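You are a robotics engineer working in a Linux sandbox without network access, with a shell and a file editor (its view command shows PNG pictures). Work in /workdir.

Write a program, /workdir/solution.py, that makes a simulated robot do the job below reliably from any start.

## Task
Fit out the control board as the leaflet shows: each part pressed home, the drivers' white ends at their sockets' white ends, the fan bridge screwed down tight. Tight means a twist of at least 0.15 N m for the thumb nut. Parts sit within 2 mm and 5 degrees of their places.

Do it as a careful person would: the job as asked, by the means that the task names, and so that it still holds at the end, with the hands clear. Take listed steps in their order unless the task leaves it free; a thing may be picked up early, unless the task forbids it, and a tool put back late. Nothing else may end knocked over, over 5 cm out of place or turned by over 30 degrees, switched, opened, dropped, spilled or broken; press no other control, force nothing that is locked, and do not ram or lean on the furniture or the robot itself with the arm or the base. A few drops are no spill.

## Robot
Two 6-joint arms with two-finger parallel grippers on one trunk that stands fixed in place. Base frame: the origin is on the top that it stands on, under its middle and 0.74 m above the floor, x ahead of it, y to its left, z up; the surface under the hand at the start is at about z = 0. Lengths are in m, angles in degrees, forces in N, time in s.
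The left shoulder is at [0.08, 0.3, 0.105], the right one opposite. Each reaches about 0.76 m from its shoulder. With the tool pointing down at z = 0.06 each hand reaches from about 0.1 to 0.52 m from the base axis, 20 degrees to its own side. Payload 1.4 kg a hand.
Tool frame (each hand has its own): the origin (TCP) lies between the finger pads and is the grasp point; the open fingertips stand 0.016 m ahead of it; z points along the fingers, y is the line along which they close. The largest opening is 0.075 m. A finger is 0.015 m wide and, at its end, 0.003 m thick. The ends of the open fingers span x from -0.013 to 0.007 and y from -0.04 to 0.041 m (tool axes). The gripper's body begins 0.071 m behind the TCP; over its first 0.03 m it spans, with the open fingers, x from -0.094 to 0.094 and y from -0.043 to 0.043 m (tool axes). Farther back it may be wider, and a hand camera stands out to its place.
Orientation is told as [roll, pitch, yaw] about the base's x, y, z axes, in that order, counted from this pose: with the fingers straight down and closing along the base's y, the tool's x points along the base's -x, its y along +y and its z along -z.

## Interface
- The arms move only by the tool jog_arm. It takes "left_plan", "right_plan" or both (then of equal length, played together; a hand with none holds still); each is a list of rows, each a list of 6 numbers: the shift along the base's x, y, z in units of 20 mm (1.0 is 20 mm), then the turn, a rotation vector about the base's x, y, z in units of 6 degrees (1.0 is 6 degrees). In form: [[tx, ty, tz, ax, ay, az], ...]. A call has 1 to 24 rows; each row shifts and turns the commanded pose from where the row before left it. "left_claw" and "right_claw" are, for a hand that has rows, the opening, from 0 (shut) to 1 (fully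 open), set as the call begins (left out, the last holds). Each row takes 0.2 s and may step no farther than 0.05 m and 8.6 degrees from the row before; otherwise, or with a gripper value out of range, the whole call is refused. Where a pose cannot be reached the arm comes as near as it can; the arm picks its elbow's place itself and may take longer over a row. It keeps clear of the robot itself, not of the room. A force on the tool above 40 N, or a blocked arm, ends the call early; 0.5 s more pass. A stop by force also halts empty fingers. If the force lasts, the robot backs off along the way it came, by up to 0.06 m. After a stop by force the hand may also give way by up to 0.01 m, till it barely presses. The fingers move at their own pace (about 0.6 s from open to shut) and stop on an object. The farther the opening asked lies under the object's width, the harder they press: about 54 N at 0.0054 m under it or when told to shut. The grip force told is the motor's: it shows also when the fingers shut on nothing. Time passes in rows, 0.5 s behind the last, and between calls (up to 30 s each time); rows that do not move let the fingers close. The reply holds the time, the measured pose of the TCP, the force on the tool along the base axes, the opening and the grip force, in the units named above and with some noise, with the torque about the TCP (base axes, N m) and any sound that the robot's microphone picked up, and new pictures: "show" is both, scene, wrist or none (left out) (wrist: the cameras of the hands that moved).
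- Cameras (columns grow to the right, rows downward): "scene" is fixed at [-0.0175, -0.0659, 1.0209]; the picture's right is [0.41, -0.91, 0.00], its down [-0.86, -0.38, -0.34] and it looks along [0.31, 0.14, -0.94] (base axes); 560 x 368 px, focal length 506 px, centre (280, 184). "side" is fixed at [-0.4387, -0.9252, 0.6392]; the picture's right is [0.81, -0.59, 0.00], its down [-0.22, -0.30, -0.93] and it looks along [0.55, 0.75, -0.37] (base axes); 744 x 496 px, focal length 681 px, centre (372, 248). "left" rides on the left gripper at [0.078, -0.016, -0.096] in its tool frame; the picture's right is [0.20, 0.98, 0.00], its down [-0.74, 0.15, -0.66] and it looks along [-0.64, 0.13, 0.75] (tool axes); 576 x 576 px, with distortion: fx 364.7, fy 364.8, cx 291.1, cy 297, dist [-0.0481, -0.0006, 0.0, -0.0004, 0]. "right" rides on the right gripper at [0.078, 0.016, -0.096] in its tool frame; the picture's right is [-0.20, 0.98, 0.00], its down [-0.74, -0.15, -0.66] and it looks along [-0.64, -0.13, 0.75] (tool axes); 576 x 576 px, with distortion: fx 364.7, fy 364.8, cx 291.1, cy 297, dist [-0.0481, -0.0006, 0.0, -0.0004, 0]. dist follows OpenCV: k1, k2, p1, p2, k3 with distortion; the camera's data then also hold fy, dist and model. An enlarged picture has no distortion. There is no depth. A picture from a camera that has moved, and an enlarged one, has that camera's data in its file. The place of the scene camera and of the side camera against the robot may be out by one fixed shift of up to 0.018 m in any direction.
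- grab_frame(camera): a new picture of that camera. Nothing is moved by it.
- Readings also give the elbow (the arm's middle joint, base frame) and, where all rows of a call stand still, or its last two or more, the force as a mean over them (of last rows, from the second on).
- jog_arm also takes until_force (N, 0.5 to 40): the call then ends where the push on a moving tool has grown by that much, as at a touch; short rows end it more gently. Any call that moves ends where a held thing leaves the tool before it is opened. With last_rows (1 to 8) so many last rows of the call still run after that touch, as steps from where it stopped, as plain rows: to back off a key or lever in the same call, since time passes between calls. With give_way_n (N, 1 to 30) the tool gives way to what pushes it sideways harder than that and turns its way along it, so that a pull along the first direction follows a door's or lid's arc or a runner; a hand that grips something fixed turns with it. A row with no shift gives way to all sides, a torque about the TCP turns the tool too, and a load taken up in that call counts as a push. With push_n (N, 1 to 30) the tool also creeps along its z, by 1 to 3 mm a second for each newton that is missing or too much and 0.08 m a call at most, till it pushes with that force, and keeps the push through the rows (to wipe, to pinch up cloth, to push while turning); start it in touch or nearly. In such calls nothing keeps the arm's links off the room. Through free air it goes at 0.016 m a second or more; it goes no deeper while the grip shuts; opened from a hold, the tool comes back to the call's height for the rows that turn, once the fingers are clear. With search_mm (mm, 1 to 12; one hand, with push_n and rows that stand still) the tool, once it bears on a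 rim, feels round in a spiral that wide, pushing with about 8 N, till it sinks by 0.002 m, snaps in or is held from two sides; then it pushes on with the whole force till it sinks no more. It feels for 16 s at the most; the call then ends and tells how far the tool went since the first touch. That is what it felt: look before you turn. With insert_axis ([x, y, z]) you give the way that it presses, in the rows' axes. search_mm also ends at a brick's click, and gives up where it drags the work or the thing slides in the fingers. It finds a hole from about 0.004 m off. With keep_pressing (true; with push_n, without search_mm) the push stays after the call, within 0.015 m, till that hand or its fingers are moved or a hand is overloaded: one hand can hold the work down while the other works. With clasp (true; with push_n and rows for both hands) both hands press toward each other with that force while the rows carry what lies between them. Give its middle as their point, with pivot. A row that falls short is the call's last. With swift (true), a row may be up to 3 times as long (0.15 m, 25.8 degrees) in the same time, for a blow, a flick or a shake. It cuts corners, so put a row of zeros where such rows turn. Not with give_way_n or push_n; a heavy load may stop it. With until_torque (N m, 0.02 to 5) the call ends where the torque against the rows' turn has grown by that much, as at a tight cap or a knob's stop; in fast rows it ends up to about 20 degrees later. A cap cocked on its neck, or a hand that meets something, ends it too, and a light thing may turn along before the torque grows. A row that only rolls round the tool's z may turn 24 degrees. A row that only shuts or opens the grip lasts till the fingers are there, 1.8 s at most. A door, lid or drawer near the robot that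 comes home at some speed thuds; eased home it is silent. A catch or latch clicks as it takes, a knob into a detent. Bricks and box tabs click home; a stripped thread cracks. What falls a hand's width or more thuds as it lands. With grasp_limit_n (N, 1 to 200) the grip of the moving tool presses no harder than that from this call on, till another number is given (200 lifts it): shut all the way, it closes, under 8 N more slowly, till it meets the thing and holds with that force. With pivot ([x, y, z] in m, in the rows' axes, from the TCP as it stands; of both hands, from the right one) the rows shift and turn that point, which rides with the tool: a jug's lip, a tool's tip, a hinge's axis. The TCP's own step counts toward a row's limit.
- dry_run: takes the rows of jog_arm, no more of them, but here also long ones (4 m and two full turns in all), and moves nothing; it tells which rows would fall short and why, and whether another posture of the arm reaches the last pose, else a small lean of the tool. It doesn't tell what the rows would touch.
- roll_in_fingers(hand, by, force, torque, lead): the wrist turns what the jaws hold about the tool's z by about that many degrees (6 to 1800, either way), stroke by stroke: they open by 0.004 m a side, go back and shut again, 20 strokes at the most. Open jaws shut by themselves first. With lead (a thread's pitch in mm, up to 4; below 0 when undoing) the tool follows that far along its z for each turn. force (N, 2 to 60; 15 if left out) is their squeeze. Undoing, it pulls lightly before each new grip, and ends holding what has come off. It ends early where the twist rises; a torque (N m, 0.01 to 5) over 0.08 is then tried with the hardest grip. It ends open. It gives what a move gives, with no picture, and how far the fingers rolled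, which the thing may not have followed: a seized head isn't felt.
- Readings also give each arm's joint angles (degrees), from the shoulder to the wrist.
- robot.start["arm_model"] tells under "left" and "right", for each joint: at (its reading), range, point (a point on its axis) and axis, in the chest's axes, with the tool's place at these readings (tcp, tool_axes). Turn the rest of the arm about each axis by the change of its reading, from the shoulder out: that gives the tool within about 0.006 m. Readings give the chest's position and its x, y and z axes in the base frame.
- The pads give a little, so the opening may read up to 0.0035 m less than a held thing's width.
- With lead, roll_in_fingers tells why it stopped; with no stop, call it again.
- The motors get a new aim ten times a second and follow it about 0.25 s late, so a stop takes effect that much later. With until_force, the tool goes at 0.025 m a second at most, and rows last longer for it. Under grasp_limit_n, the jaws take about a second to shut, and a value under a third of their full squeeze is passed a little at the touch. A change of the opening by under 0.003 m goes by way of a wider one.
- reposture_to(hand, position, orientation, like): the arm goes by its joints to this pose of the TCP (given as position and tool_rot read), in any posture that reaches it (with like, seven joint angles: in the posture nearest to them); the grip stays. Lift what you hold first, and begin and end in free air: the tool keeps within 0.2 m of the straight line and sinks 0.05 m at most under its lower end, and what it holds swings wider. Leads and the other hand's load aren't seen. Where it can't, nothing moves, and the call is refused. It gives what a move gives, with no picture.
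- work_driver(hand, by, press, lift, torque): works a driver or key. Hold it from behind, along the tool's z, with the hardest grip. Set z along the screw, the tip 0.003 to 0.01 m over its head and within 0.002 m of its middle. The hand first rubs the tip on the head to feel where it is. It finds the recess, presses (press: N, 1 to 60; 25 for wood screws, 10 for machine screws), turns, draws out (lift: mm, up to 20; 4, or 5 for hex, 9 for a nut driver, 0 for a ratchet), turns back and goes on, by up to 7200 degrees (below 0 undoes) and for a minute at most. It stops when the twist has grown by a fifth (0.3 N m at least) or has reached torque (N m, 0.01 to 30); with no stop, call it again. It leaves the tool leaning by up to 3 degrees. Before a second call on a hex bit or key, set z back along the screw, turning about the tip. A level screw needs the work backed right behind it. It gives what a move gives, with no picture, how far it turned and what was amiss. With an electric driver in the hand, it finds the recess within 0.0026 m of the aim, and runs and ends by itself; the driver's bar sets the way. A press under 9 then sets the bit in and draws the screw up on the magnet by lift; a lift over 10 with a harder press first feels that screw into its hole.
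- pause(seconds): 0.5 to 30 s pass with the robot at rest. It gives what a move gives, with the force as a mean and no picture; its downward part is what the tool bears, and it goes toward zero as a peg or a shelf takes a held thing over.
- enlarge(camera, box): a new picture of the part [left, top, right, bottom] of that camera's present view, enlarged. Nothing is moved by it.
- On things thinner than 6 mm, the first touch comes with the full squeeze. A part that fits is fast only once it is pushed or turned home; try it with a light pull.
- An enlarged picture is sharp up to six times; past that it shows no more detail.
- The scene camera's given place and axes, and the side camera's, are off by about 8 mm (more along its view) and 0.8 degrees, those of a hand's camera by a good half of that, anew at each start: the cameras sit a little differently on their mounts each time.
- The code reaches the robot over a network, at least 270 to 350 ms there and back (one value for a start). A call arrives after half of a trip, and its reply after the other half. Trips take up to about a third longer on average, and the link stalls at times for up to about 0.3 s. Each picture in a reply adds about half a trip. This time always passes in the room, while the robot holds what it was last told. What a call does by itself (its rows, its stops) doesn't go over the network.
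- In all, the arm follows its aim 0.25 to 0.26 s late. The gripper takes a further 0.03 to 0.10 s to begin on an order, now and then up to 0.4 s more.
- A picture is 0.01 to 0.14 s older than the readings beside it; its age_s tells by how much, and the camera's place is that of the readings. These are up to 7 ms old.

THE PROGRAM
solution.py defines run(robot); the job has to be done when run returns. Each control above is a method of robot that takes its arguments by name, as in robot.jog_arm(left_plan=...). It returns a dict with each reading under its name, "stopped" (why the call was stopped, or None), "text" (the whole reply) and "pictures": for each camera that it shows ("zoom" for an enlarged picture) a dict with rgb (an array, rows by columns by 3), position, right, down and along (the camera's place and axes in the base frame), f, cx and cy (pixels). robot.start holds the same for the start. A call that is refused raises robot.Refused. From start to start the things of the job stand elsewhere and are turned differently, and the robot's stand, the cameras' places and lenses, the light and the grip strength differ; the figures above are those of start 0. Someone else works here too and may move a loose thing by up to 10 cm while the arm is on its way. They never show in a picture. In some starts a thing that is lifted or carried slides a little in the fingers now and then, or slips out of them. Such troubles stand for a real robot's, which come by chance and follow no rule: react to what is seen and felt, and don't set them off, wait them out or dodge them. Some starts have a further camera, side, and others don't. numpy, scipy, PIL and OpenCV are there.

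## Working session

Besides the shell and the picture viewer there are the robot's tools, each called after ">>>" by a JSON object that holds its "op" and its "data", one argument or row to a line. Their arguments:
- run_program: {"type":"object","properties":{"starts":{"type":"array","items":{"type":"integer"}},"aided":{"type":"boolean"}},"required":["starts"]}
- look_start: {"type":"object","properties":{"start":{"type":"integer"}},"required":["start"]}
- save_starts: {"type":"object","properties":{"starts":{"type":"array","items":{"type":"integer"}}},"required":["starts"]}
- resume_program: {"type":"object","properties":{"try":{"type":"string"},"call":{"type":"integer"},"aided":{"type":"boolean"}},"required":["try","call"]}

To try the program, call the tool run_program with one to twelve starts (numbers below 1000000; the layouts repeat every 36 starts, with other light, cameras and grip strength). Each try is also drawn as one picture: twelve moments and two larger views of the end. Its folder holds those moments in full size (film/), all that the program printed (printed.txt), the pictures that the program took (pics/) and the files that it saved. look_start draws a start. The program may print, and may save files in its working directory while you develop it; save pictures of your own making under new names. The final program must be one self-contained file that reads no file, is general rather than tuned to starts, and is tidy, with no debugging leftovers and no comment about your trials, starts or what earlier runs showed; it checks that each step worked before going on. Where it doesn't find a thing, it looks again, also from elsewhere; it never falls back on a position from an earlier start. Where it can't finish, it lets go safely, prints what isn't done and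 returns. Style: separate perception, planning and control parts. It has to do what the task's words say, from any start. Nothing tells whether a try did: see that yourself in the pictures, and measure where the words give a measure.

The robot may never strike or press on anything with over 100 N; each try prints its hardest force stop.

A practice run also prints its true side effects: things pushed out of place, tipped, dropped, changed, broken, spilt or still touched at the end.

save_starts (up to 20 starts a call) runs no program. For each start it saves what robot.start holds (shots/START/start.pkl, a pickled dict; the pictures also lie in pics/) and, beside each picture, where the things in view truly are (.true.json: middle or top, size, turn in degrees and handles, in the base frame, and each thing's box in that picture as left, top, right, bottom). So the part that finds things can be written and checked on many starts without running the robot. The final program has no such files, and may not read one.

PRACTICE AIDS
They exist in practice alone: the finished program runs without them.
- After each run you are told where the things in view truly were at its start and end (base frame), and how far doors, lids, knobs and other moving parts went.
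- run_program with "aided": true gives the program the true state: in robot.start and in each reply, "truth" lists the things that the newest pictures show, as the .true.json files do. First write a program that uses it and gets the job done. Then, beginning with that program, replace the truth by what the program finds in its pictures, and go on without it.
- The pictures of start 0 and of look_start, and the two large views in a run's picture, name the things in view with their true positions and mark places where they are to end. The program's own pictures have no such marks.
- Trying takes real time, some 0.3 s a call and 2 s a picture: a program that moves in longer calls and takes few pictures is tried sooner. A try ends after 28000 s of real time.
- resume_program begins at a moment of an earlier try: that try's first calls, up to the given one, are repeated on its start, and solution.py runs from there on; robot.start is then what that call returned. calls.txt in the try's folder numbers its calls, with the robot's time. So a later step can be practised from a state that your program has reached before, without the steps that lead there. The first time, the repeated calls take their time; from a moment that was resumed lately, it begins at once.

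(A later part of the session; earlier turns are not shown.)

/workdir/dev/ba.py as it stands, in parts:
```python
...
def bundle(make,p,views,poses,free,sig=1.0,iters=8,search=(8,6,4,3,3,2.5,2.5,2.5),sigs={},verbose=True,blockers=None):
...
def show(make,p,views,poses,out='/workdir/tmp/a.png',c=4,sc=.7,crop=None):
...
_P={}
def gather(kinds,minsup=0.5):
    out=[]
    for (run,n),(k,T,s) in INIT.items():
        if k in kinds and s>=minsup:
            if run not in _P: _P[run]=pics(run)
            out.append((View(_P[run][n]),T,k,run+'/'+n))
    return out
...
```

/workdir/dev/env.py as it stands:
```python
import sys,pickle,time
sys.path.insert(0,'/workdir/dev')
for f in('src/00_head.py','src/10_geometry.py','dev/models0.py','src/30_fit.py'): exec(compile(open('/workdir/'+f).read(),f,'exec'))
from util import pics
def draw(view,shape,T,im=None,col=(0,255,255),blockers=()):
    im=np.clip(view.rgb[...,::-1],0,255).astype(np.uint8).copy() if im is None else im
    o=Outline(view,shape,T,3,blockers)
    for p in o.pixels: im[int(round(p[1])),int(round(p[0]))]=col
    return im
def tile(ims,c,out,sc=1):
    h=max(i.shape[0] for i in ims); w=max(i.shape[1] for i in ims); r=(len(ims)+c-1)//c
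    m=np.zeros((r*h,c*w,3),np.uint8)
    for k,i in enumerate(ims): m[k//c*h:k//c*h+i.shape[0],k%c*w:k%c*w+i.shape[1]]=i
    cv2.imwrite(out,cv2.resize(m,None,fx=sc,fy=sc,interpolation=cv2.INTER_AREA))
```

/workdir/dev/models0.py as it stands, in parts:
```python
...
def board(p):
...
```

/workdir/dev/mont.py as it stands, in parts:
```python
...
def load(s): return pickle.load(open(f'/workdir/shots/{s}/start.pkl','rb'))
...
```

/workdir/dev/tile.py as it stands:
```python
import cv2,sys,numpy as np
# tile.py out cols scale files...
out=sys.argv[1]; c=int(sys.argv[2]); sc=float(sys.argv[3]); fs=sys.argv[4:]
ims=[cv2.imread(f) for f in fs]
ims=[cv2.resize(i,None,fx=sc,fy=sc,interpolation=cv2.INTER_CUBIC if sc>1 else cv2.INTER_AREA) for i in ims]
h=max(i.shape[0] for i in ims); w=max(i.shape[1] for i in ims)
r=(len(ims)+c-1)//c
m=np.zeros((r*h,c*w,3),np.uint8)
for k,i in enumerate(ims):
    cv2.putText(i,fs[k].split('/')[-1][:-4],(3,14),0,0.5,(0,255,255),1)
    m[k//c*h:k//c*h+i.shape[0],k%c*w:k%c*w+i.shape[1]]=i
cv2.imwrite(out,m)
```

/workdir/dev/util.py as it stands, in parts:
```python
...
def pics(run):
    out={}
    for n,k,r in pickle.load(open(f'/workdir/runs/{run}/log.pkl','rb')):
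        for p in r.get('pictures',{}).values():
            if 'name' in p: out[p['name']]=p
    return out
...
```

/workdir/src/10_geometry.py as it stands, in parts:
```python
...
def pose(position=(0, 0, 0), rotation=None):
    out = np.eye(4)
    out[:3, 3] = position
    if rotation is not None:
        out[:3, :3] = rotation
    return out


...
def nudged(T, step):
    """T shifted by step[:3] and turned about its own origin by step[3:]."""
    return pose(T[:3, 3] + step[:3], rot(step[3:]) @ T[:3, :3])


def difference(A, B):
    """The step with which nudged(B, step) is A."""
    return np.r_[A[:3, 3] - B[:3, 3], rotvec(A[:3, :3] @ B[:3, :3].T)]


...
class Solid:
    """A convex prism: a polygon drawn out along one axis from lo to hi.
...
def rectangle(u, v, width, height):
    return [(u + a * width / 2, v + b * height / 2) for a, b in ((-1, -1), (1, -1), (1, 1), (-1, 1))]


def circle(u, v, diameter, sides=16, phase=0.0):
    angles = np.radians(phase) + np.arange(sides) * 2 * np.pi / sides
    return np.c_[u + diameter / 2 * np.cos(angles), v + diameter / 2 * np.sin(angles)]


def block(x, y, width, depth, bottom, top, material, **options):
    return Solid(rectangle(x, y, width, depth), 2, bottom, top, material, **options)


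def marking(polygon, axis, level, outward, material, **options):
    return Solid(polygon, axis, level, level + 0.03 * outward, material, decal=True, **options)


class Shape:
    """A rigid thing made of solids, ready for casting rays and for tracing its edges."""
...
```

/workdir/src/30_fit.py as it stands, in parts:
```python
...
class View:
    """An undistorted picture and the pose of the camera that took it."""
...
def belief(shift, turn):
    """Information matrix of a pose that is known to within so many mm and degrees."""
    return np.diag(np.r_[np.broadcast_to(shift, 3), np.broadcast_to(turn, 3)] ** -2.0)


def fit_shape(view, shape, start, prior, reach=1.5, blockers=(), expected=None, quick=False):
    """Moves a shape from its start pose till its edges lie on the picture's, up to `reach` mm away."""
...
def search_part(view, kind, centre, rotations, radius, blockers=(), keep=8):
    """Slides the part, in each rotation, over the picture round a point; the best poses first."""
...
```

View /workdir/tmp/a.png

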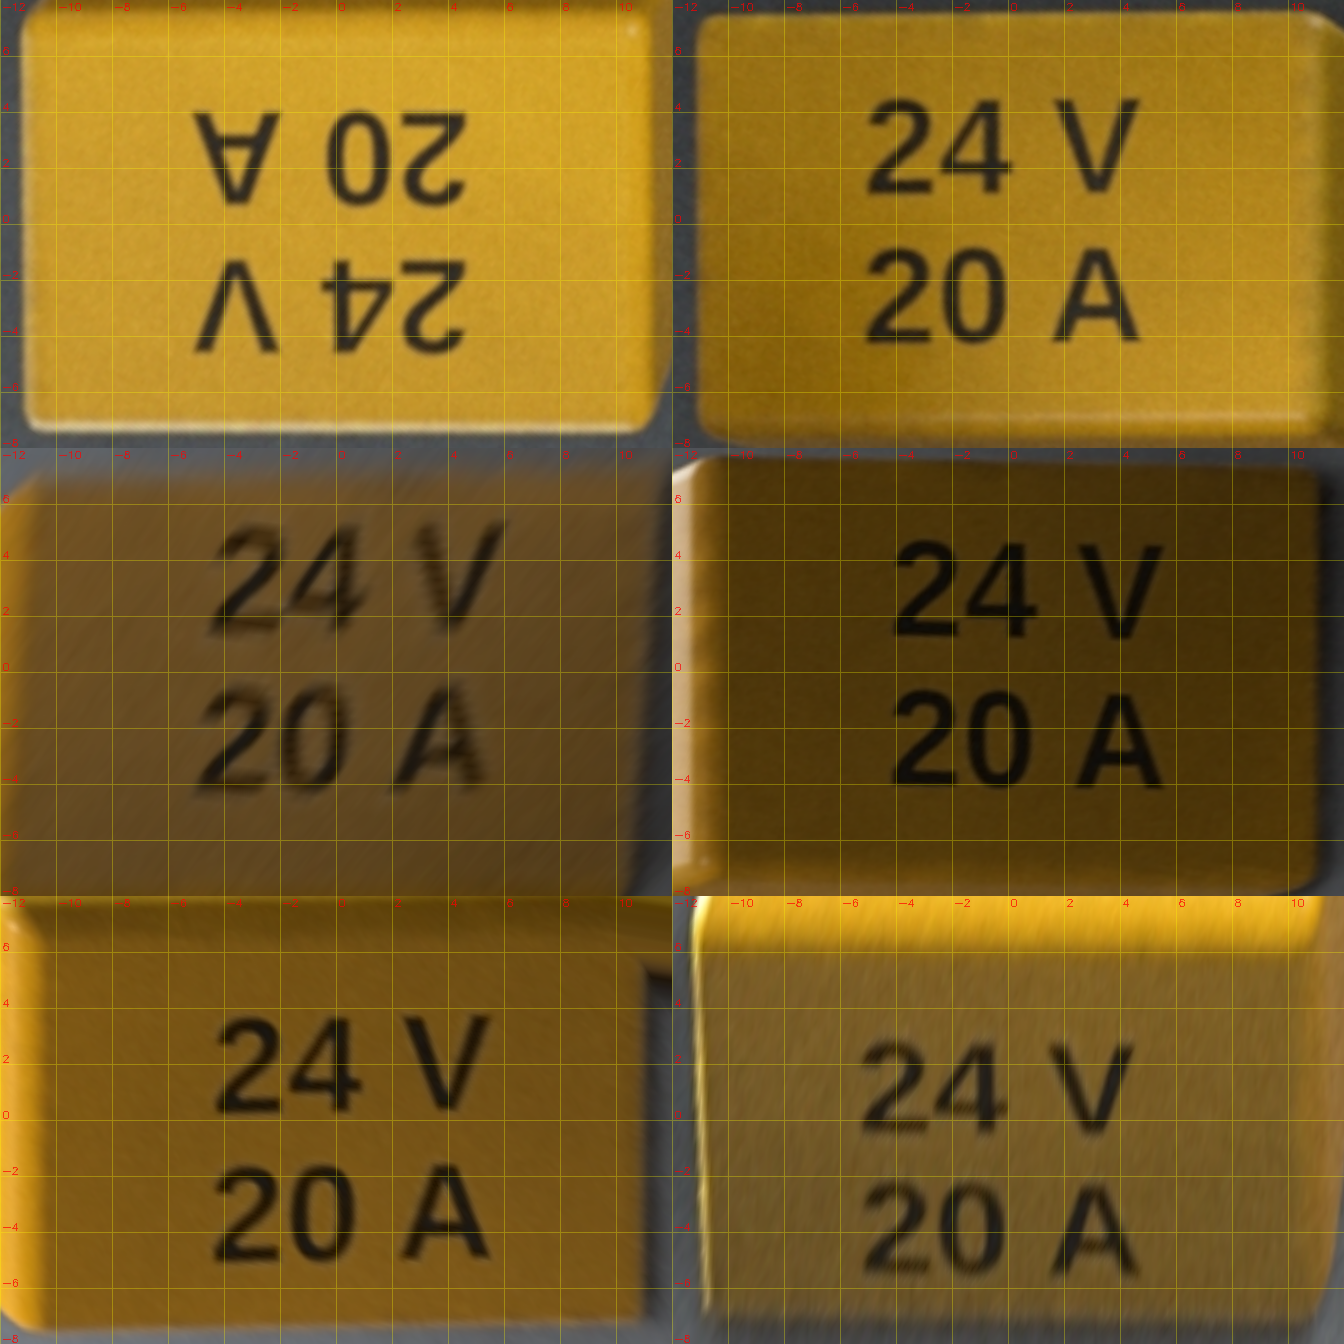

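View /workdir/tmp/b.png

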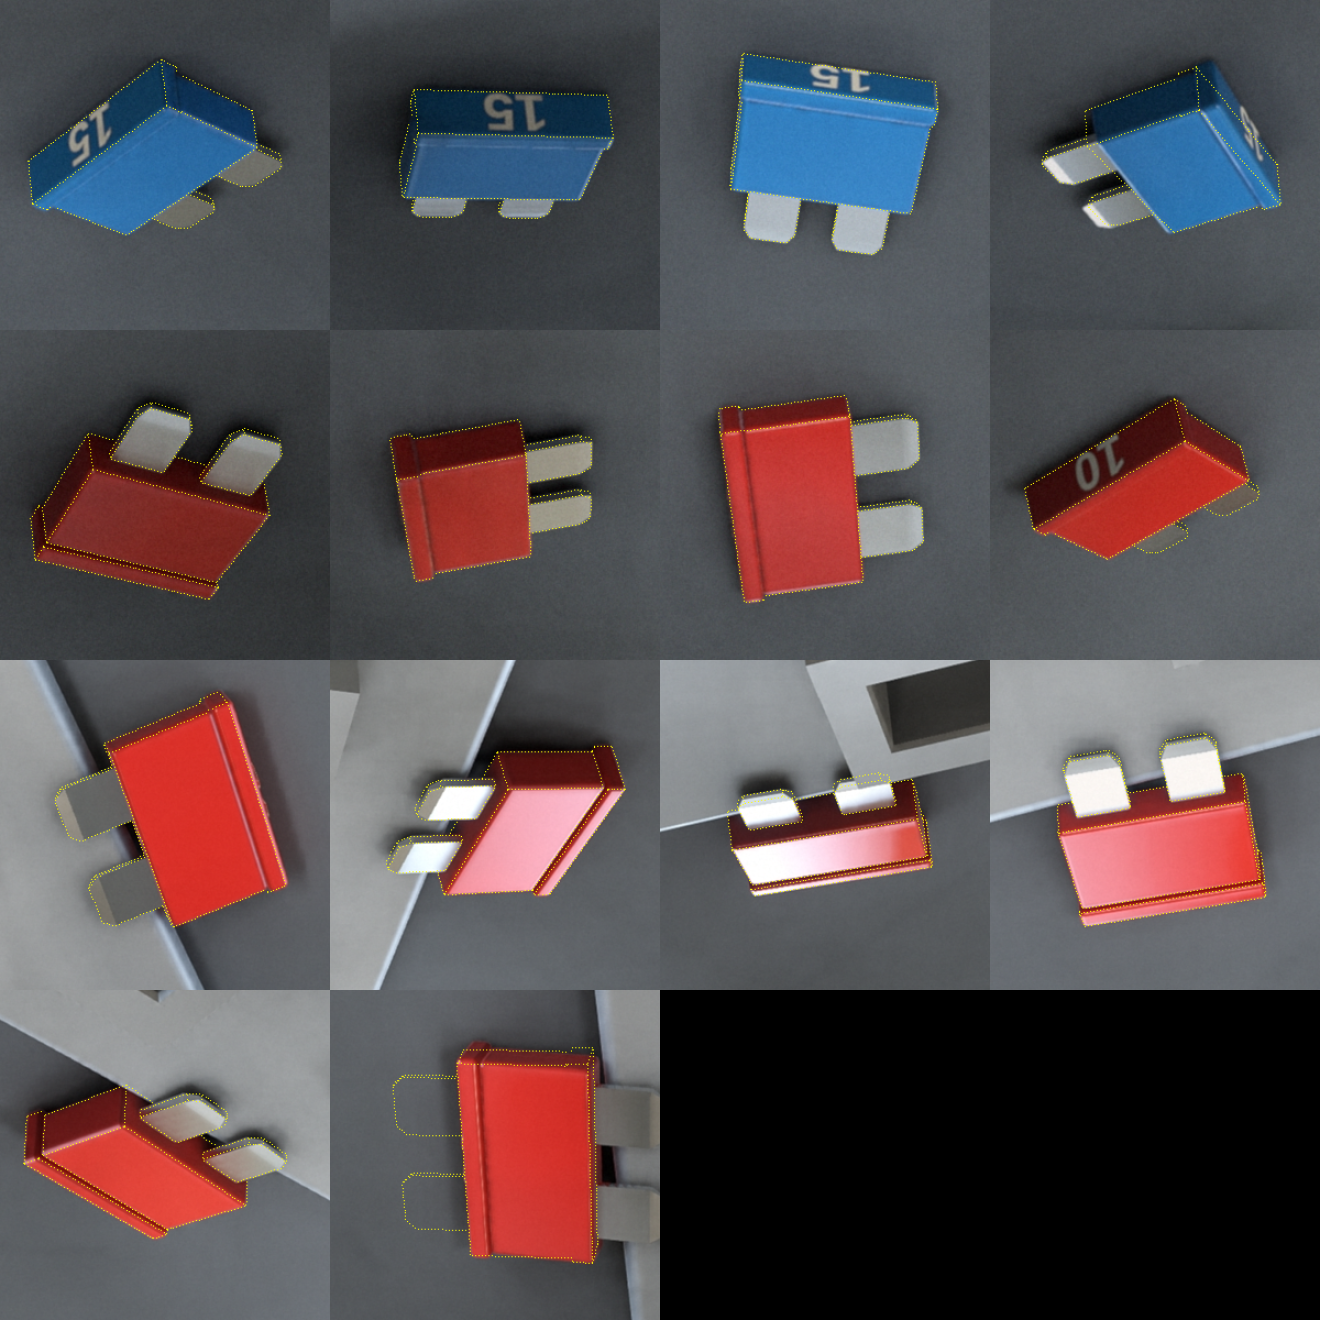

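```bash
cd /workdir; python dev/tile.py tmp/a.png 4 0.6 runs/008_start1/nut10_{0,1,2,3}.png runs/005_start0/nut10_{0,1,2,5}.png runs/008_start1/bridge0_{0,1,2,3}.png; ls runs/008_start1; python dev/tile.py tmp/b.png 3 0.8 runs/008_start1/stand*.png
```

```text
bridge0_0.png
bridge0_1.png
bridge0_2.png
bridge0_3.png
bridge0_4.png
calls.txt
film
film.png
gn0.png
gn1.png
gn2.png
gn3.png
gn4.png
gw0.png
gw1.png
gw2.png
gw3.png
gw4.png
log.pkl
nut10_0.png
nut10_1.png
nut10_2.png
nut10_3.png
nut10_4.png
nut11_0.png
nut11_1.png
nut11_2.png
nut11_3.png
nut11_4.png
pics
printed.txt
solution.py
stand12_0.png
stand12_1.png
stand12_2.png
stand12_3.png
stand12_4.png
```

View /workdir/tmp/a.png

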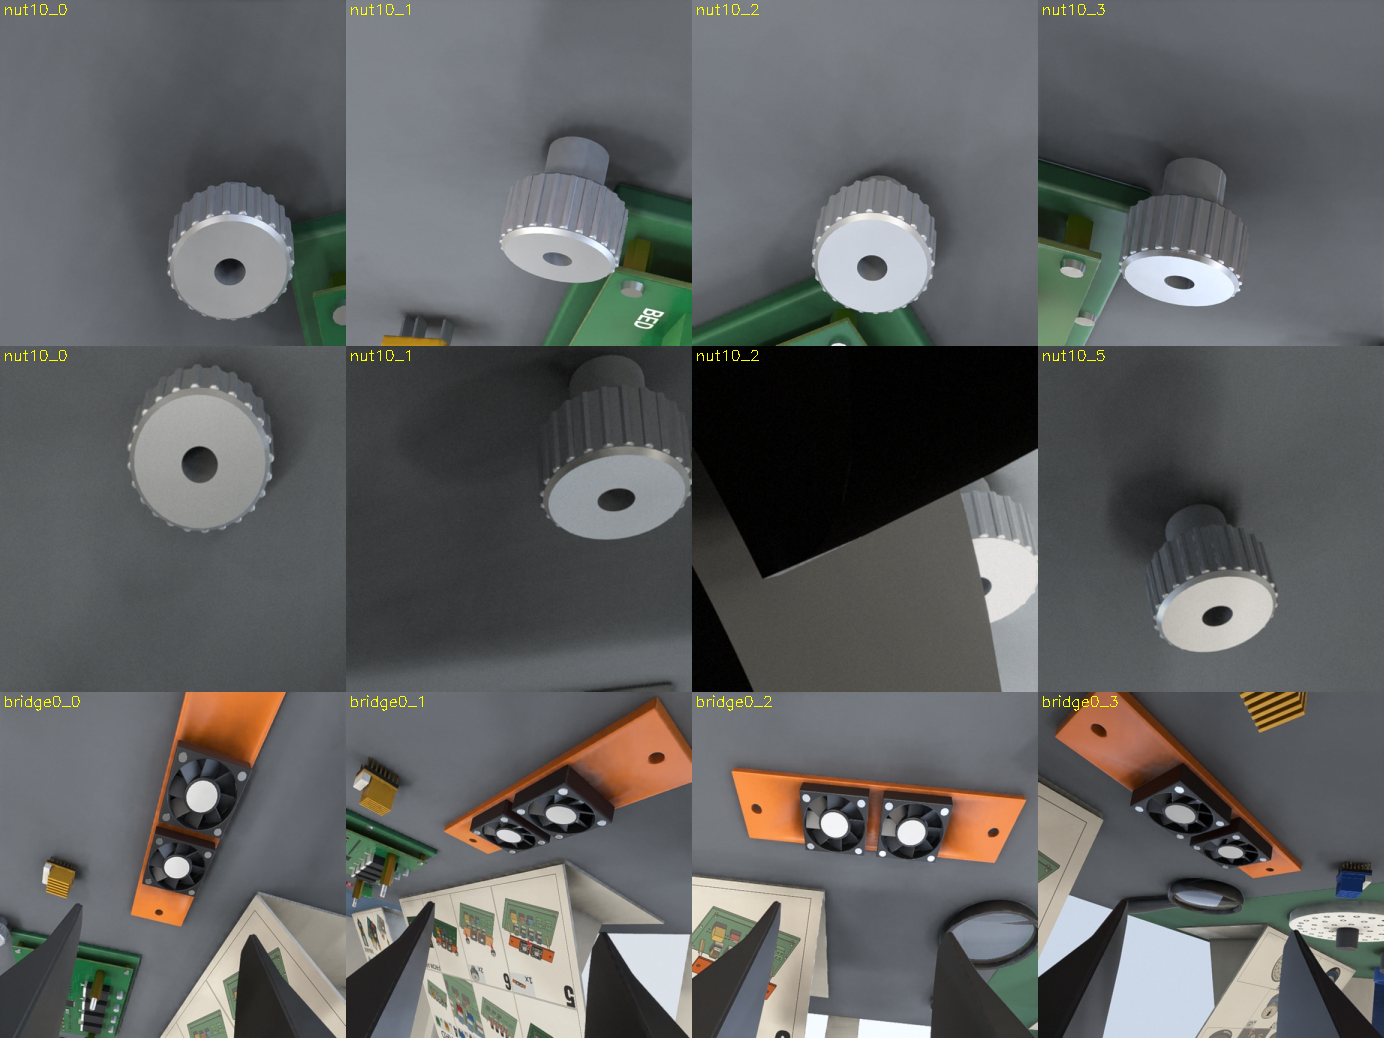

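View /workdir/tmp/b.png

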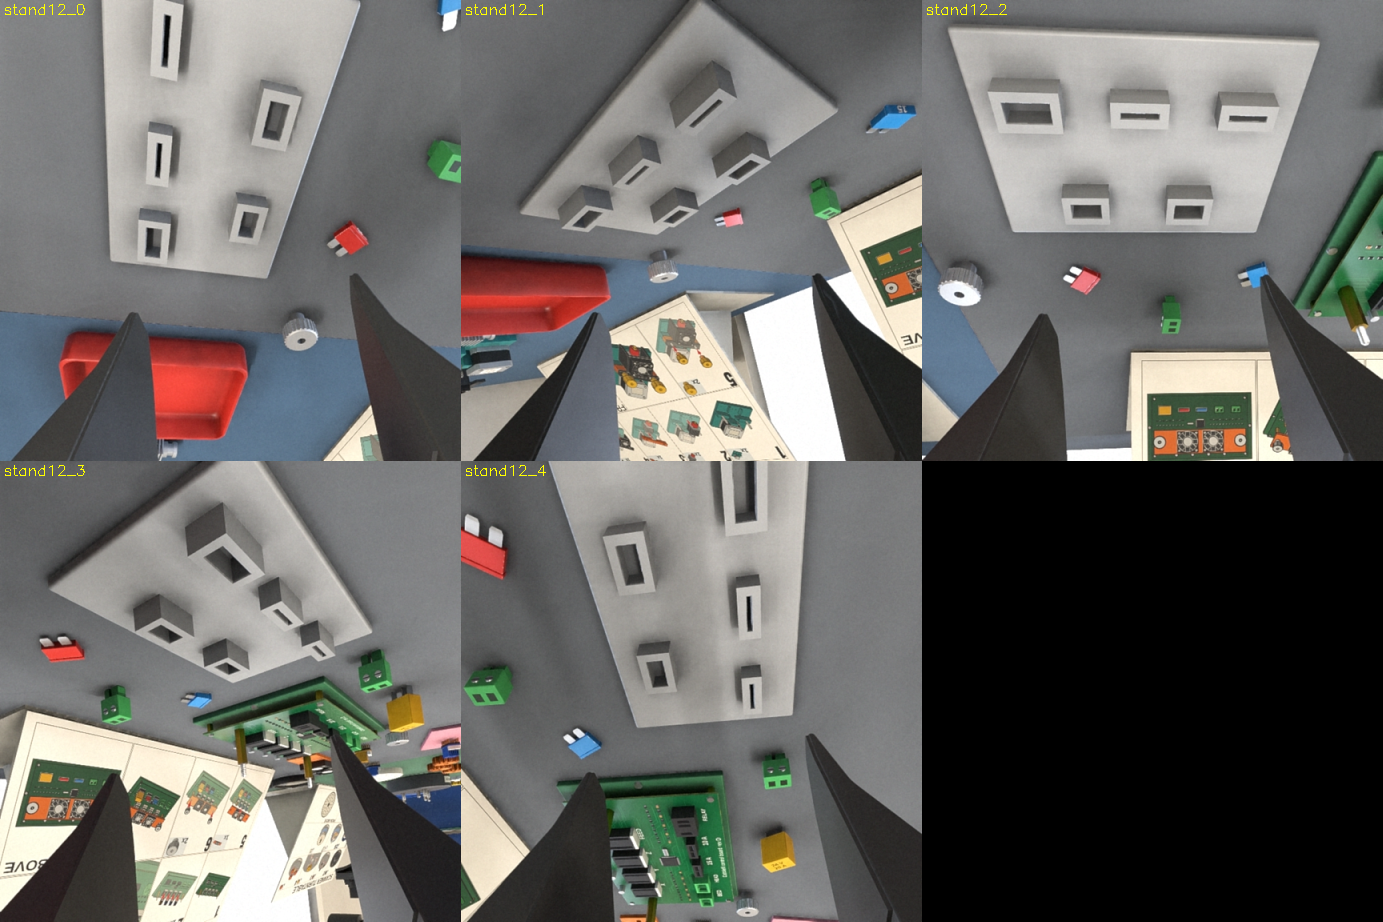

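```bash
cd /workdir; cat > dev/t2.py <<'E'
exec(open('/workdir/dev/ba.py').read())
def nut(p):
    return [Solid(circle(0,0,p['nd'],24),2,0,p['nh'],'metal'),Solid(circle(0,0,p['d'],32),2,p['nh'],p['h2'],'metal'),
            marking(circle(0,0,p['td'],32),2,p['h'],1,'white'),marking(circle(0,0,p['hole']),2,p['h']+.03,1,'black')]
NUT=dict(nd=12,nh=10,d=22.7,h=22,h2=21.2,td=20.4,hole=5.4)
g=gather(['nut'],.0); print([x[3] for x in g])
V=[x[0] for x in g]
T0=[]
for v,T,k,n in g:
    # seed from dark hole in the bright top
    sh=Shape(nut(NUT)); best=None
    kind=NS(shape=sh,colour=None)
    P=_P[n.split('/')[0]][n.split('/')[1]]
    c=np.array(P['truth']['centre'])*1000
    for T in search_part(v,kind,c,[np.eye(3)],22,keep=1):
        f=fit_shape(v,sh,T,belief(10,[4,4,1]),reach=2.)
    T0.append(f.pose); print(n,round(f.support,2))
p,T=bundle(nut,NUT,V,T0,[k for k in NUT if k!='h'],sigs={'td':.01})
show(nut,p,V,T,c=5,sc=.7,crop=190,out='tmp/a.png')
g=gather(['bridge'],.3); print([x[3] for x in g])
V=[x[0] for x in g]
p,T=bundle(bridge,BRIDGE,V,[x[1] for x in g],[k for k in BRIDGE],sigs={'w':.01})
show(bridge,p,V,T,c=3,sc=.8,out='tmp/b.png')
E
python dev/t2.py
```

```text
['005_start0/nut10_0', '005_start0/nut10_1', '005_start0/nut10_2', '005_start0/nut10_3', '005_start0/nut10_4', '005_start0/nut10_5', '005_start0/nut10_6', '008_start1/nut10_0', '008_start1/nut10_1', '008_start1/nut10_2', '008_start1/nut10_3', '008_start1/nut10_4', '008_start1/nut11_0', '008_start1/nut11_1', '008_start1/nut11_2', '008_start1/nut11_3', '008_start1/nut11_4']
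005_start0/nut10_0 0.27
005_start0/nut10_1 0.2
005_start0/nut10_2 0.25
005_start0/nut10_3 0.55
005_start0/nut10_4 0.47
005_start0/nut10_5 0.6
005_start0/nut10_6 0.53
008_start1/nut10_0 0.48
008_start1/nut10_1 0.6
008_start1/nut10_2 0.51
008_start1/nut10_3 0.62
008_start1/nut10_4 0.48
008_start1/nut11_0 0.51
008_start1/nut11_1 0.6
008_start1/nut11_2 0.49
008_start1/nut11_3 0.54
008_start1/nut11_4 0.43
nd=11.18(0.07) nh=10.86(0.04) d=22.00(0.02) h2=21.20(0.02) td=20.41(0.01) hole=5.68(0.03)
support [0.34 0.19 0.23 0.73 0.64 0.65 0.68 0.66 0.62 0.68 0.65 0.64 0.69 0.66 0.68 0.62 0.62]
['005_start0/bridge0_1', '005_start0/bridge0_2', '005_start0/bridge0_4', '005_start0/bridge0_5', '008_start1/bridge0_0', '008_start1/bridge0_1', '008_start1/bridge0_2', '008_start1/bridge0_3', '008_start1/bridge0_4']
w=172.00(0.01) d=44.33(0.07) h=4.52(0.05) fx=23.98(0.03) hx=75.96(0.09) hole=6.56(0.13) fw=39.57(0.05) top=14.19(0.07) hub=17.10(0.08) sx=15.97(0.04) sd=4.52(0.09)
support [0.45 0.85 0.89 0.81 0.88 0.83 0.89 0.84 0.9 ]
```

View /workdir/tmp/a.png

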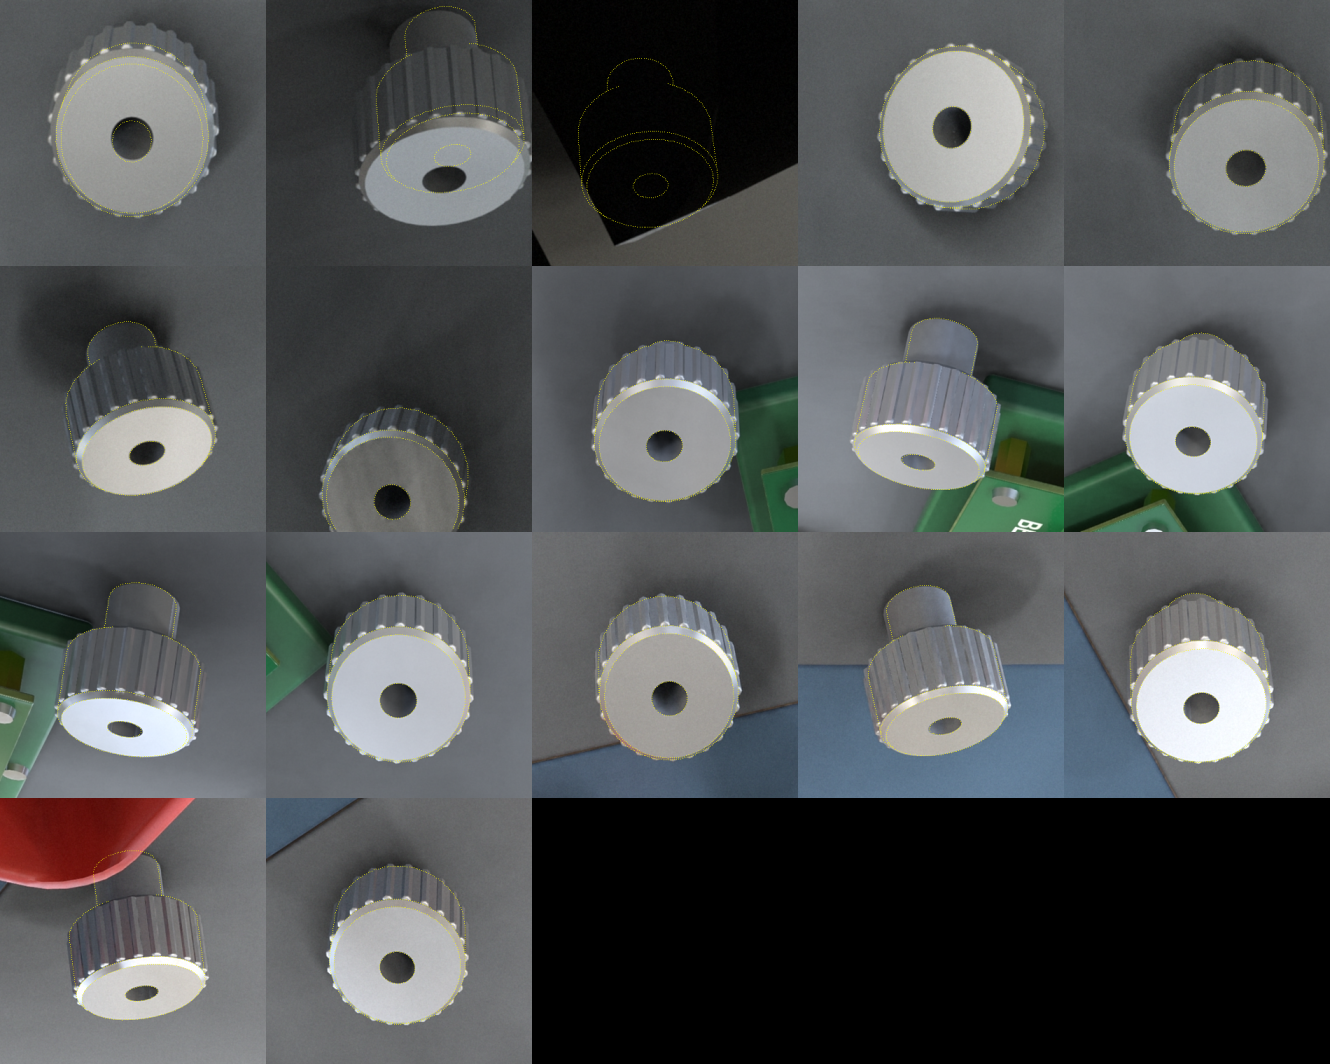

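View /workdir/tmp/b.png

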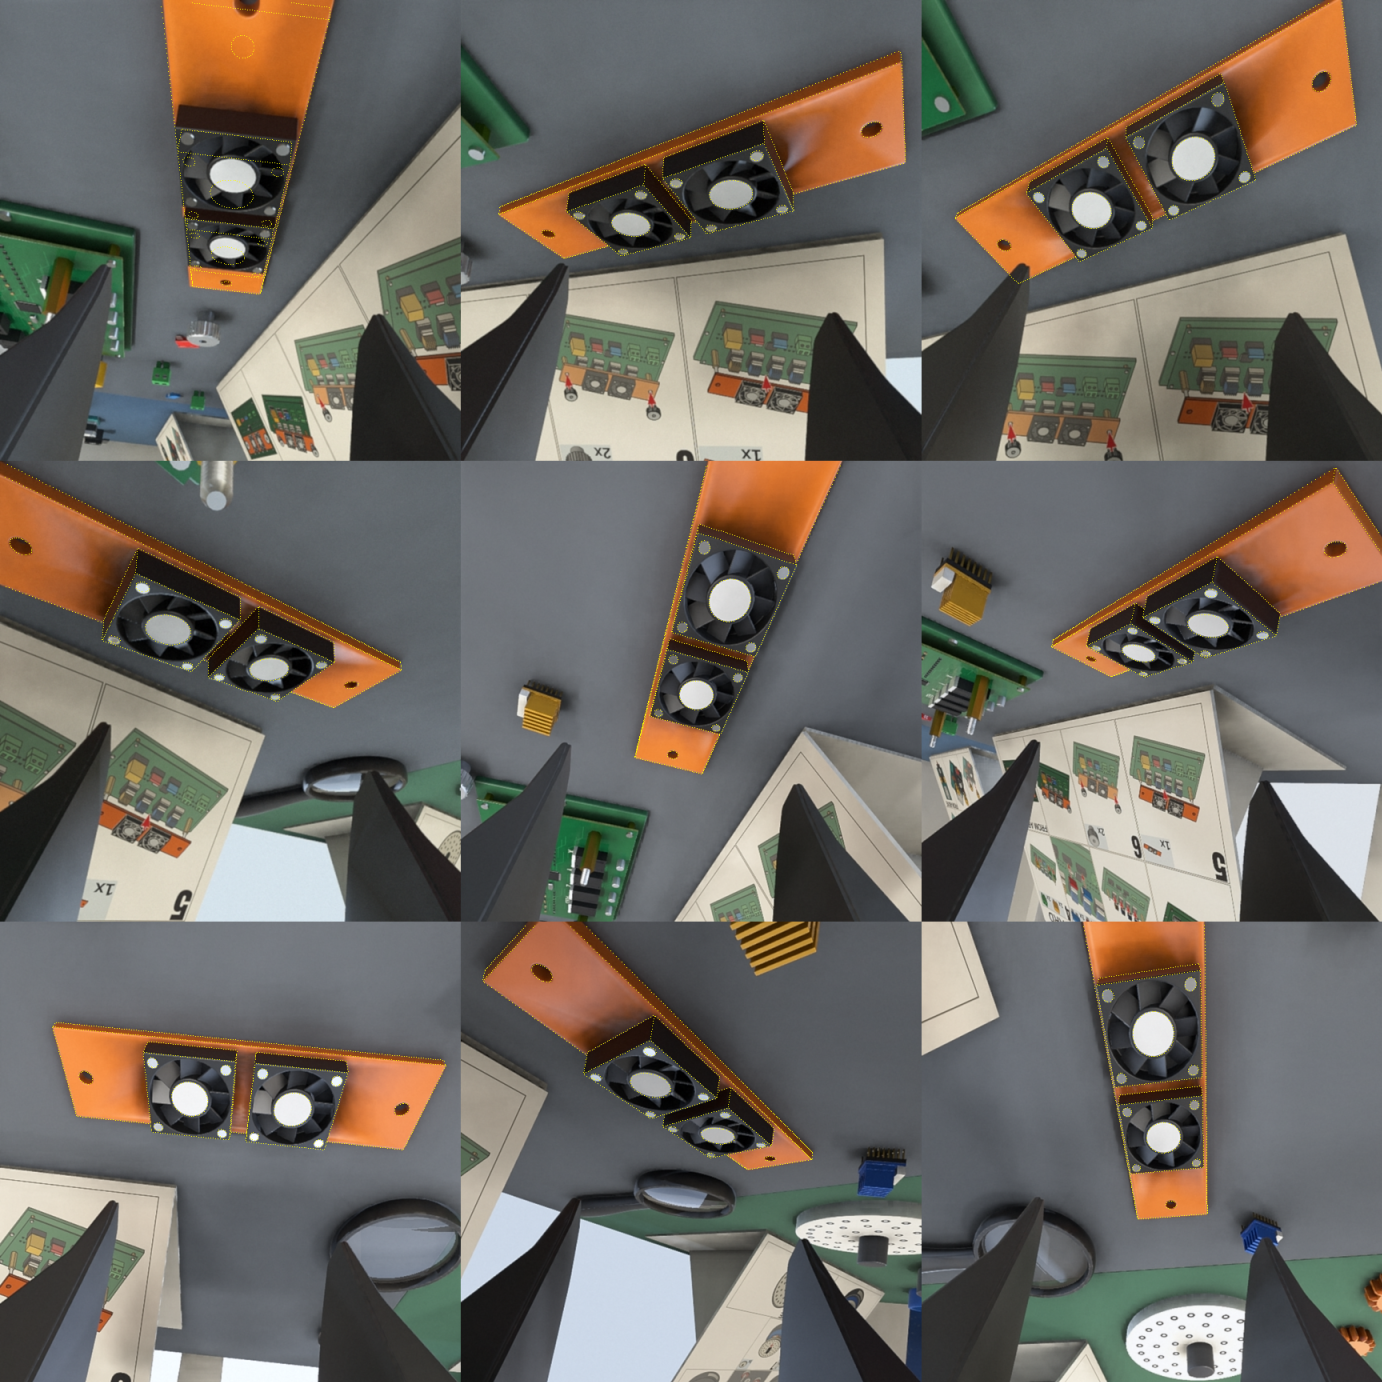

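```bash
cd /workdir; cat > dev/t3.py <<'E'
exec(open('/workdir/dev/ba.py').read())
P=pics('005_start0'); sh=Shape(board(BOARD))
B0=pose([340,0,14],rot(EZ*-90))
kind=NS(shape=sh,colour=None)
V=[];T=[]
for j in range(9):
    v=View(P[f'boardw{j}']); best=None; t=time.time()
    rng=np.random.default_rng(0)
    for k in range(40):
        S=nudged(B0,np.r_[rng.normal(0,8,3),0,0,rng.normal(0,3)])
        f=fit_shape(v,sh,S,belief(20,5),reach=8,quick=True)
        if best is None or f.evidence>best.evidence: best=f
    f=fit_shape(v,sh,best.pose,belief(20,5),reach=2)
    print(j,np.round(difference(f.pose,B0),1),round(f.support,2),round(f.evidence),time.time()-t)
    V.append(v);T.append(f.pose)
pickle.dump(T,open('tmp/boardT.pkl','wb'))
show(board,BOARD,V,T,c=3,sc=.8)
E
python dev/t3.py
```

```text
0 [-0.7 -2.3  5.9  4.1 -4.1  1.3] 0.48 219 2.054043769836426
1 [-1.8 -6.  17.9  2.2 -1.2  1.1] 0.56 816 1.9694342613220215
2 [ 3.1 -3.4 15.8  2.6 -0.9  1.3] 0.59 852 2.068532943725586
3 [ 2.1 -9.9 12.5  1.6 -4.6 -1.1] 0.38 2 1.8221776485443115
4 [ 1.2 -0.2  8.   2.8 -6.3  1.1] 0.58 290 2.559560775756836
5 [-6.4  4.6 10.4  3.3  0.1  1.2] 0.6 780 2.1257102489471436
6 [-3.9 -2.6  6.8  2.7  0.2  0.9] 0.64 808 1.910064458847046
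7 [ 5.9 -6.5  8.1  3.2 -5.3 -0.2] 0.5 214 2.7389588356018066
8 [-4.9  3.4  7.8  3.2  0.1  1.1] 0.64 682 2.631165027618408
```

View /workdir/tmp/a.png

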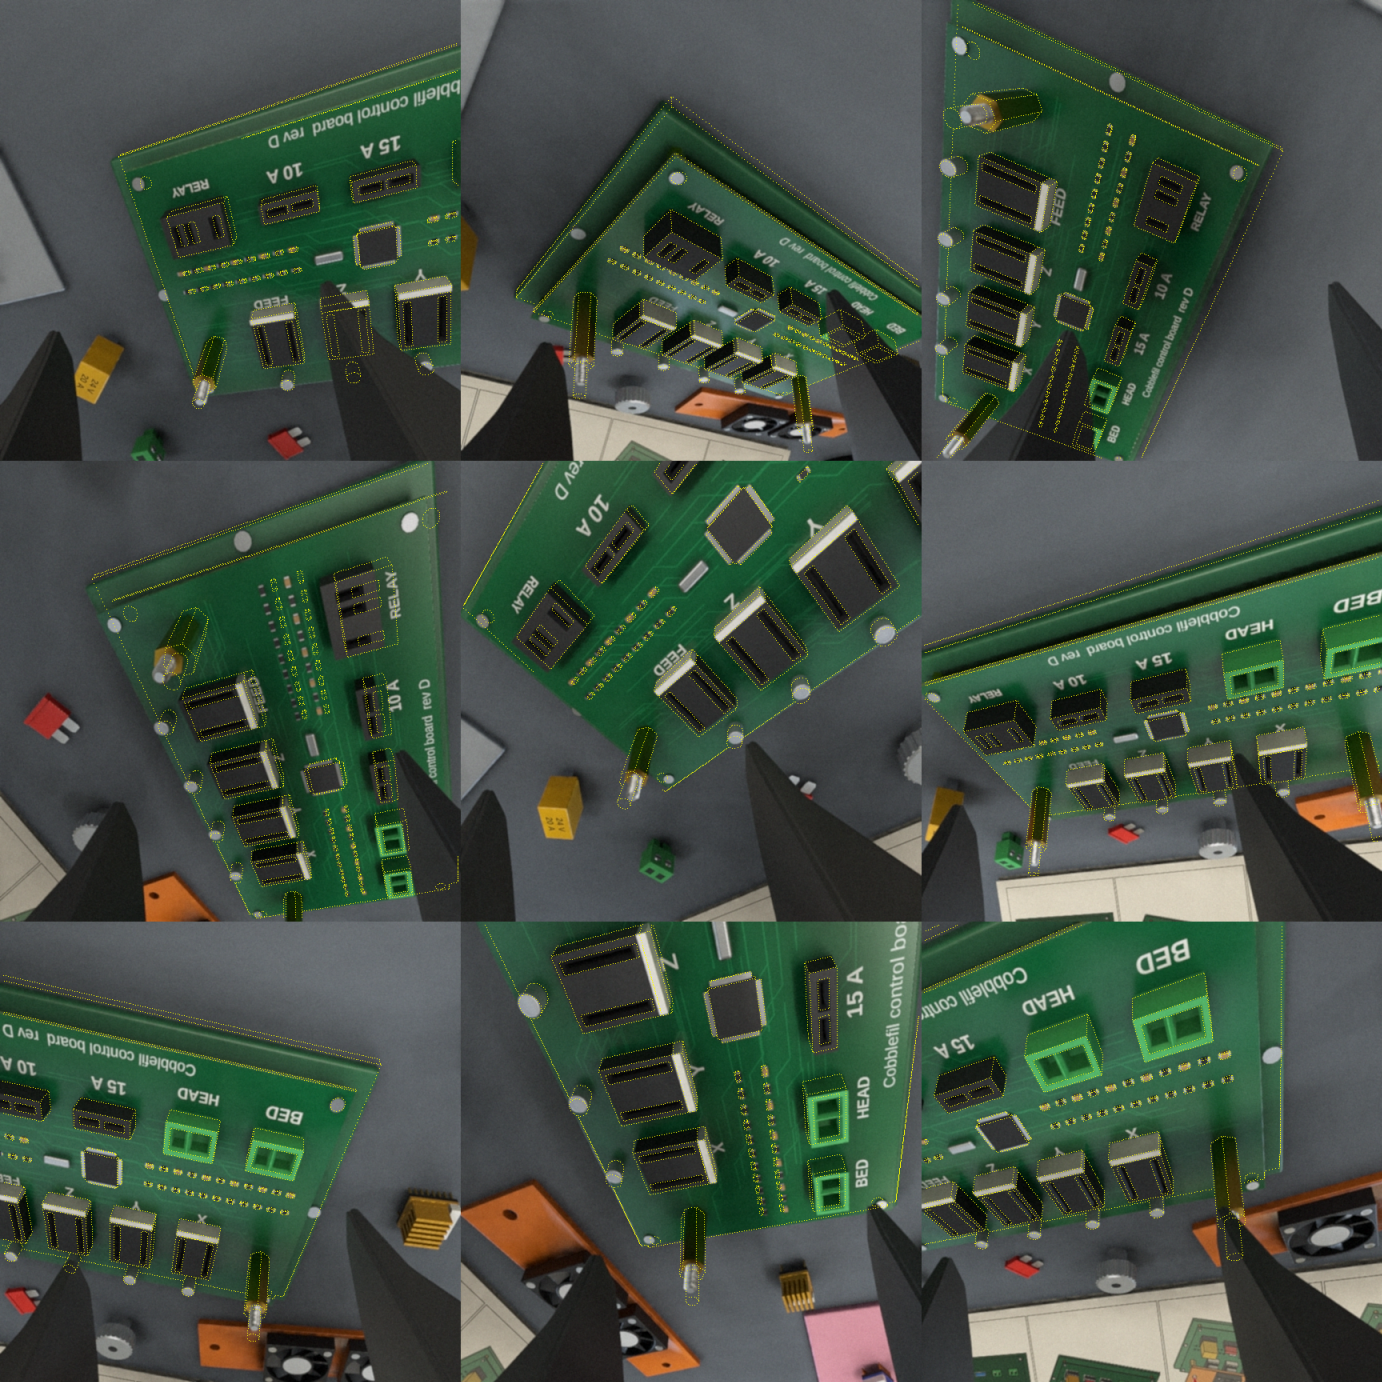

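```bash
cd /workdir; cat > dev/t3.py <<'E'
exec(open('/workdir/dev/ba.py').read())
def board(p):
    S=[block(0,p['y0'],p['w'],p['d'],-1.6,0,'pcb'),block(0,p['y0'],p['bw'],p['bd'],-p['z'],-p['z']+p['bh'],'pcb',radius=1.)]
    for k in range(4):
        x=(k-1.5)*p['pitch']
        S+=[block(x,p['sy'],p['sw'],p['sd'],0,p['sh'],'black'),block(x,p['sy']-p['sd']/2-p['wd']/2,p['ww'],p['wd'],0,p['wh'],'white')]
        S+=[marking(rectangle(x+s*p['slx'],p['sly'],p['slw'],p['sll']),2,p['sh'],1,'slot',fine=True) for s in(-1,1)]
        S.append(Solid(circle(x,p['cy'],p['cd']),2,0,p['ch'],'metal',radius=.4))
    for x in(p['p1'],p['p2']):
        S+=[block(x,p['py'],p['pw'],p['pd'],0,p['ph'],'green')]+[marking(rectangle(x+p[a],p['py'],p[b],p['pmd']),2,p['ph'],1,'pcb',fine=True) for a,b in(('pa','paw'),('pb','pbw'))]
    for x in(p['f1'],p['f2']):
        S+=[block(x,p['fy'],p['fw'],p['fd'],0,p['fh'],'black')]+[marking(rectangle(x+s*p['fsx'],p['fy'],p['fsw'],p['fsd']),2,p['fh'],1,'slot',fine=True) for s in(-1,1)]
    S+=[block(p['rx'],p['ry'],p['rw'],p['rd'],0,p['rh'],'black')]+[marking(rectangle(p['rx']+p[s],p['ry'],p['rsw'],p['rsd']),2,p['rh'],1,'slot',fine=True) for s in('r1','r2','r3')]
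    for s in(-1,1):
        S+=[Solid(circle(s*p['ox'],p['oy'],p['od'],6,PH),2,0,p['oh'],'brass'),Solid(circle(s*p['ox'],p['oy'],p['td']),2,p['oh'],p['th'],'metal',radius=.8)]
        S+=[marking(circle(s*p['kx'],p['y0']+t*p['ky'],p['kd']),2,p['kh'],1,'metal') for t in(-1,1)]
        S+=[marking(circle(s*p['gx'],p['y0'],p['gd']),2,p['gh'],1,'metal')]
    for k,x in enumerate([p['m1']+p['mp']*i for i in range(11)]+[p['m2']+p['mp']*i for i in range(9)]):
        for y,m in((p['my1'],'black'),(p['my2'],'tan' if (k if k<11 else k-11)%2==0 else 'black')):
            S+=[block(x,y,p['mw'],p['md'],0,p['mh'],'metal',fine=True),marking(rectangle(x,y,p['mi'],p['md']),2,p['mh'],1,m,fine=True)]
    S+=[block(p['ix'],p['iy'],p['iw'],p['iw'],0,p['ih'],'black'),block(p['ix'],p['iy'],p['il'],p['ip'],0,p['iz'],'metal'),block(p['ix'],p['iy'],p['ip'],p['il'],0,p['iz'],'metal')]
    S+=[block(p['qx'],p['qy'],p['qw'],p['qd'],0,p['qh'],'metal',radius=1.)]
    return S
PH=30
BOARD.update(y0=0,pitch=30,slx=6.35,pa=-3.65,paw=8,pb=4.35,pbw=6,gx=93,gd=6,gh=-8.5,mp=6,qx=18,qy=-3,qw=10,qd=4,qh=3,th=44,bd=120)
if __name__=='__main__':
  P=pics('005_start0'); Tw=pickle.load(open('tmp/boardT.pkl','rb'))
  Tw[3]=nudged(Tw[4],[2,-3,4,0,0,0])
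  sh=Shape(board(BOARD)); rng=np.random.default_rng(1)
  v=View(P['boardw3']); Tw[3]=max((fit_shape(v,sh,nudged(Tw[3],np.r_[rng.normal(0,6,3),0,0,0]),belief(20,5),reach=8,quick=True) for k in range(40)),key=lambda f:f.evidence).pose
  V=[View(P[f'boardw{j}']) for j in range(9)]
  free=[k for k in BOARD]; sigs={'ox':.01,'oy':.01,'z':.01,'th':3,'oh':3,'bd':3,'bw':3}
  p,T=bundle(board,BOARD,V,Tw,free,sigs=sigs,search=(10,8,6,5,4,3,2.5),verbose=False)
  V+=[View(P[f'boardn{j}']) for j in range(9)]
  p,T=bundle(board,p,V,T+T,free,sigs=sigs,search=(6,5,4,3,2.5,2.5))
  pickle.dump((p,T),open('tmp/boardP.pkl','wb'))
  show(board,p,[V[i] for i in(1,2,9,12,15,17)],[T[i] for i in(1,2,9,12,15,17)],c=3,sc=1)
E
time python dev/t3.py
```

```text
w=179.87(0.06) d=114.80(0.06) bw=195.49(0.07) bd=124.02(0.06) z=14.01(0.01) bh=4.64(0.05) sy=30.00(0.03) sw=18.91(0.02) sd=23.94(0.03) sh=8.49(0.02) wd=2.55(0.02) ww=18.84(0.03) wh=8.40(0.03) sly=29.20(0.03) slw=3.10(0.02) sll=22.41(0.05) cy=53.94(0.05) cd=6.37(0.04) ch=7.42(0.06) p1=-68.00(0.04) p2=-36.02(0.04) py=-28.05(0.04) pw=18.93(0.04) pd=12.91(0.04) ph=10.02(0.04) pmw=15.50(1.00) pmd=9.10(0.04) f1=-3.03(0.03) f2=29.98(0.03) fy=-28.00(0.03) fw=21.28(0.04) fd=7.28(0.03) fh=9.97(0.03) fsx=4.66(0.03) fsw=7.70(0.06) fsd=3.35(0.04) rx=65.98(0.03) ry=-28.00(0.04) rw=24.10(0.04) rd=16.90(0.03) rh=11.00(0.04) r1=-8.01(0.04) r2=2.39(0.04) r3=7.40(0.04) rsw=3.32(0.04) rsd=8.88(0.06) ox=76.00(0.01) oy=30.00(0.01) od=10.03(0.03) oh=30.92(0.06) td=5.24(0.07) th=42.37(0.10) kx=84.99(0.05) ky=51.96(0.04) kd=4.94(0.05) kh=1.65(0.06) m1=-80.33(0.03) m2=31.70(0.02) my1=0.02(0.03) my2=-8.98(0.03) mw=2.43(0.04) md=1.75(0.02) mh=0.70(0.02) mi=2.78(0.02) ix=-0.04(0.02) iy=-3.04(0.04) iw=13.92(0.04) ih=1.27(0.05) il=17.01(0.04) ip=12.18(0.09) iz=0.60(0.05) y0=2.93(0.03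) pitch=30.00(0.01) slx=6.36(0.01) pa=-3.66(0.03) paw=8.62(0.05) pb=4.44(0.03) pbw=6.64(0.06) gx=94.17(0.08) gd=5.96(0.11) gh=-7.92(0.12) mp=6.00(0.00) qx=18.52(0.06) qy=-2.69(0.04) qw=10.59(0.11) qd=3.26(0.06) qh=3.04(0.07)
support [0.72 0.68 0.72 0.78 0.86 0.69 0.78 0.83 0.76 0.79 0.76 0.77 0.83 0.83 0.77 0.82 0.85 0.76]
real	0m52.060s
user	0m51.505s
sys	0m0.460s
```

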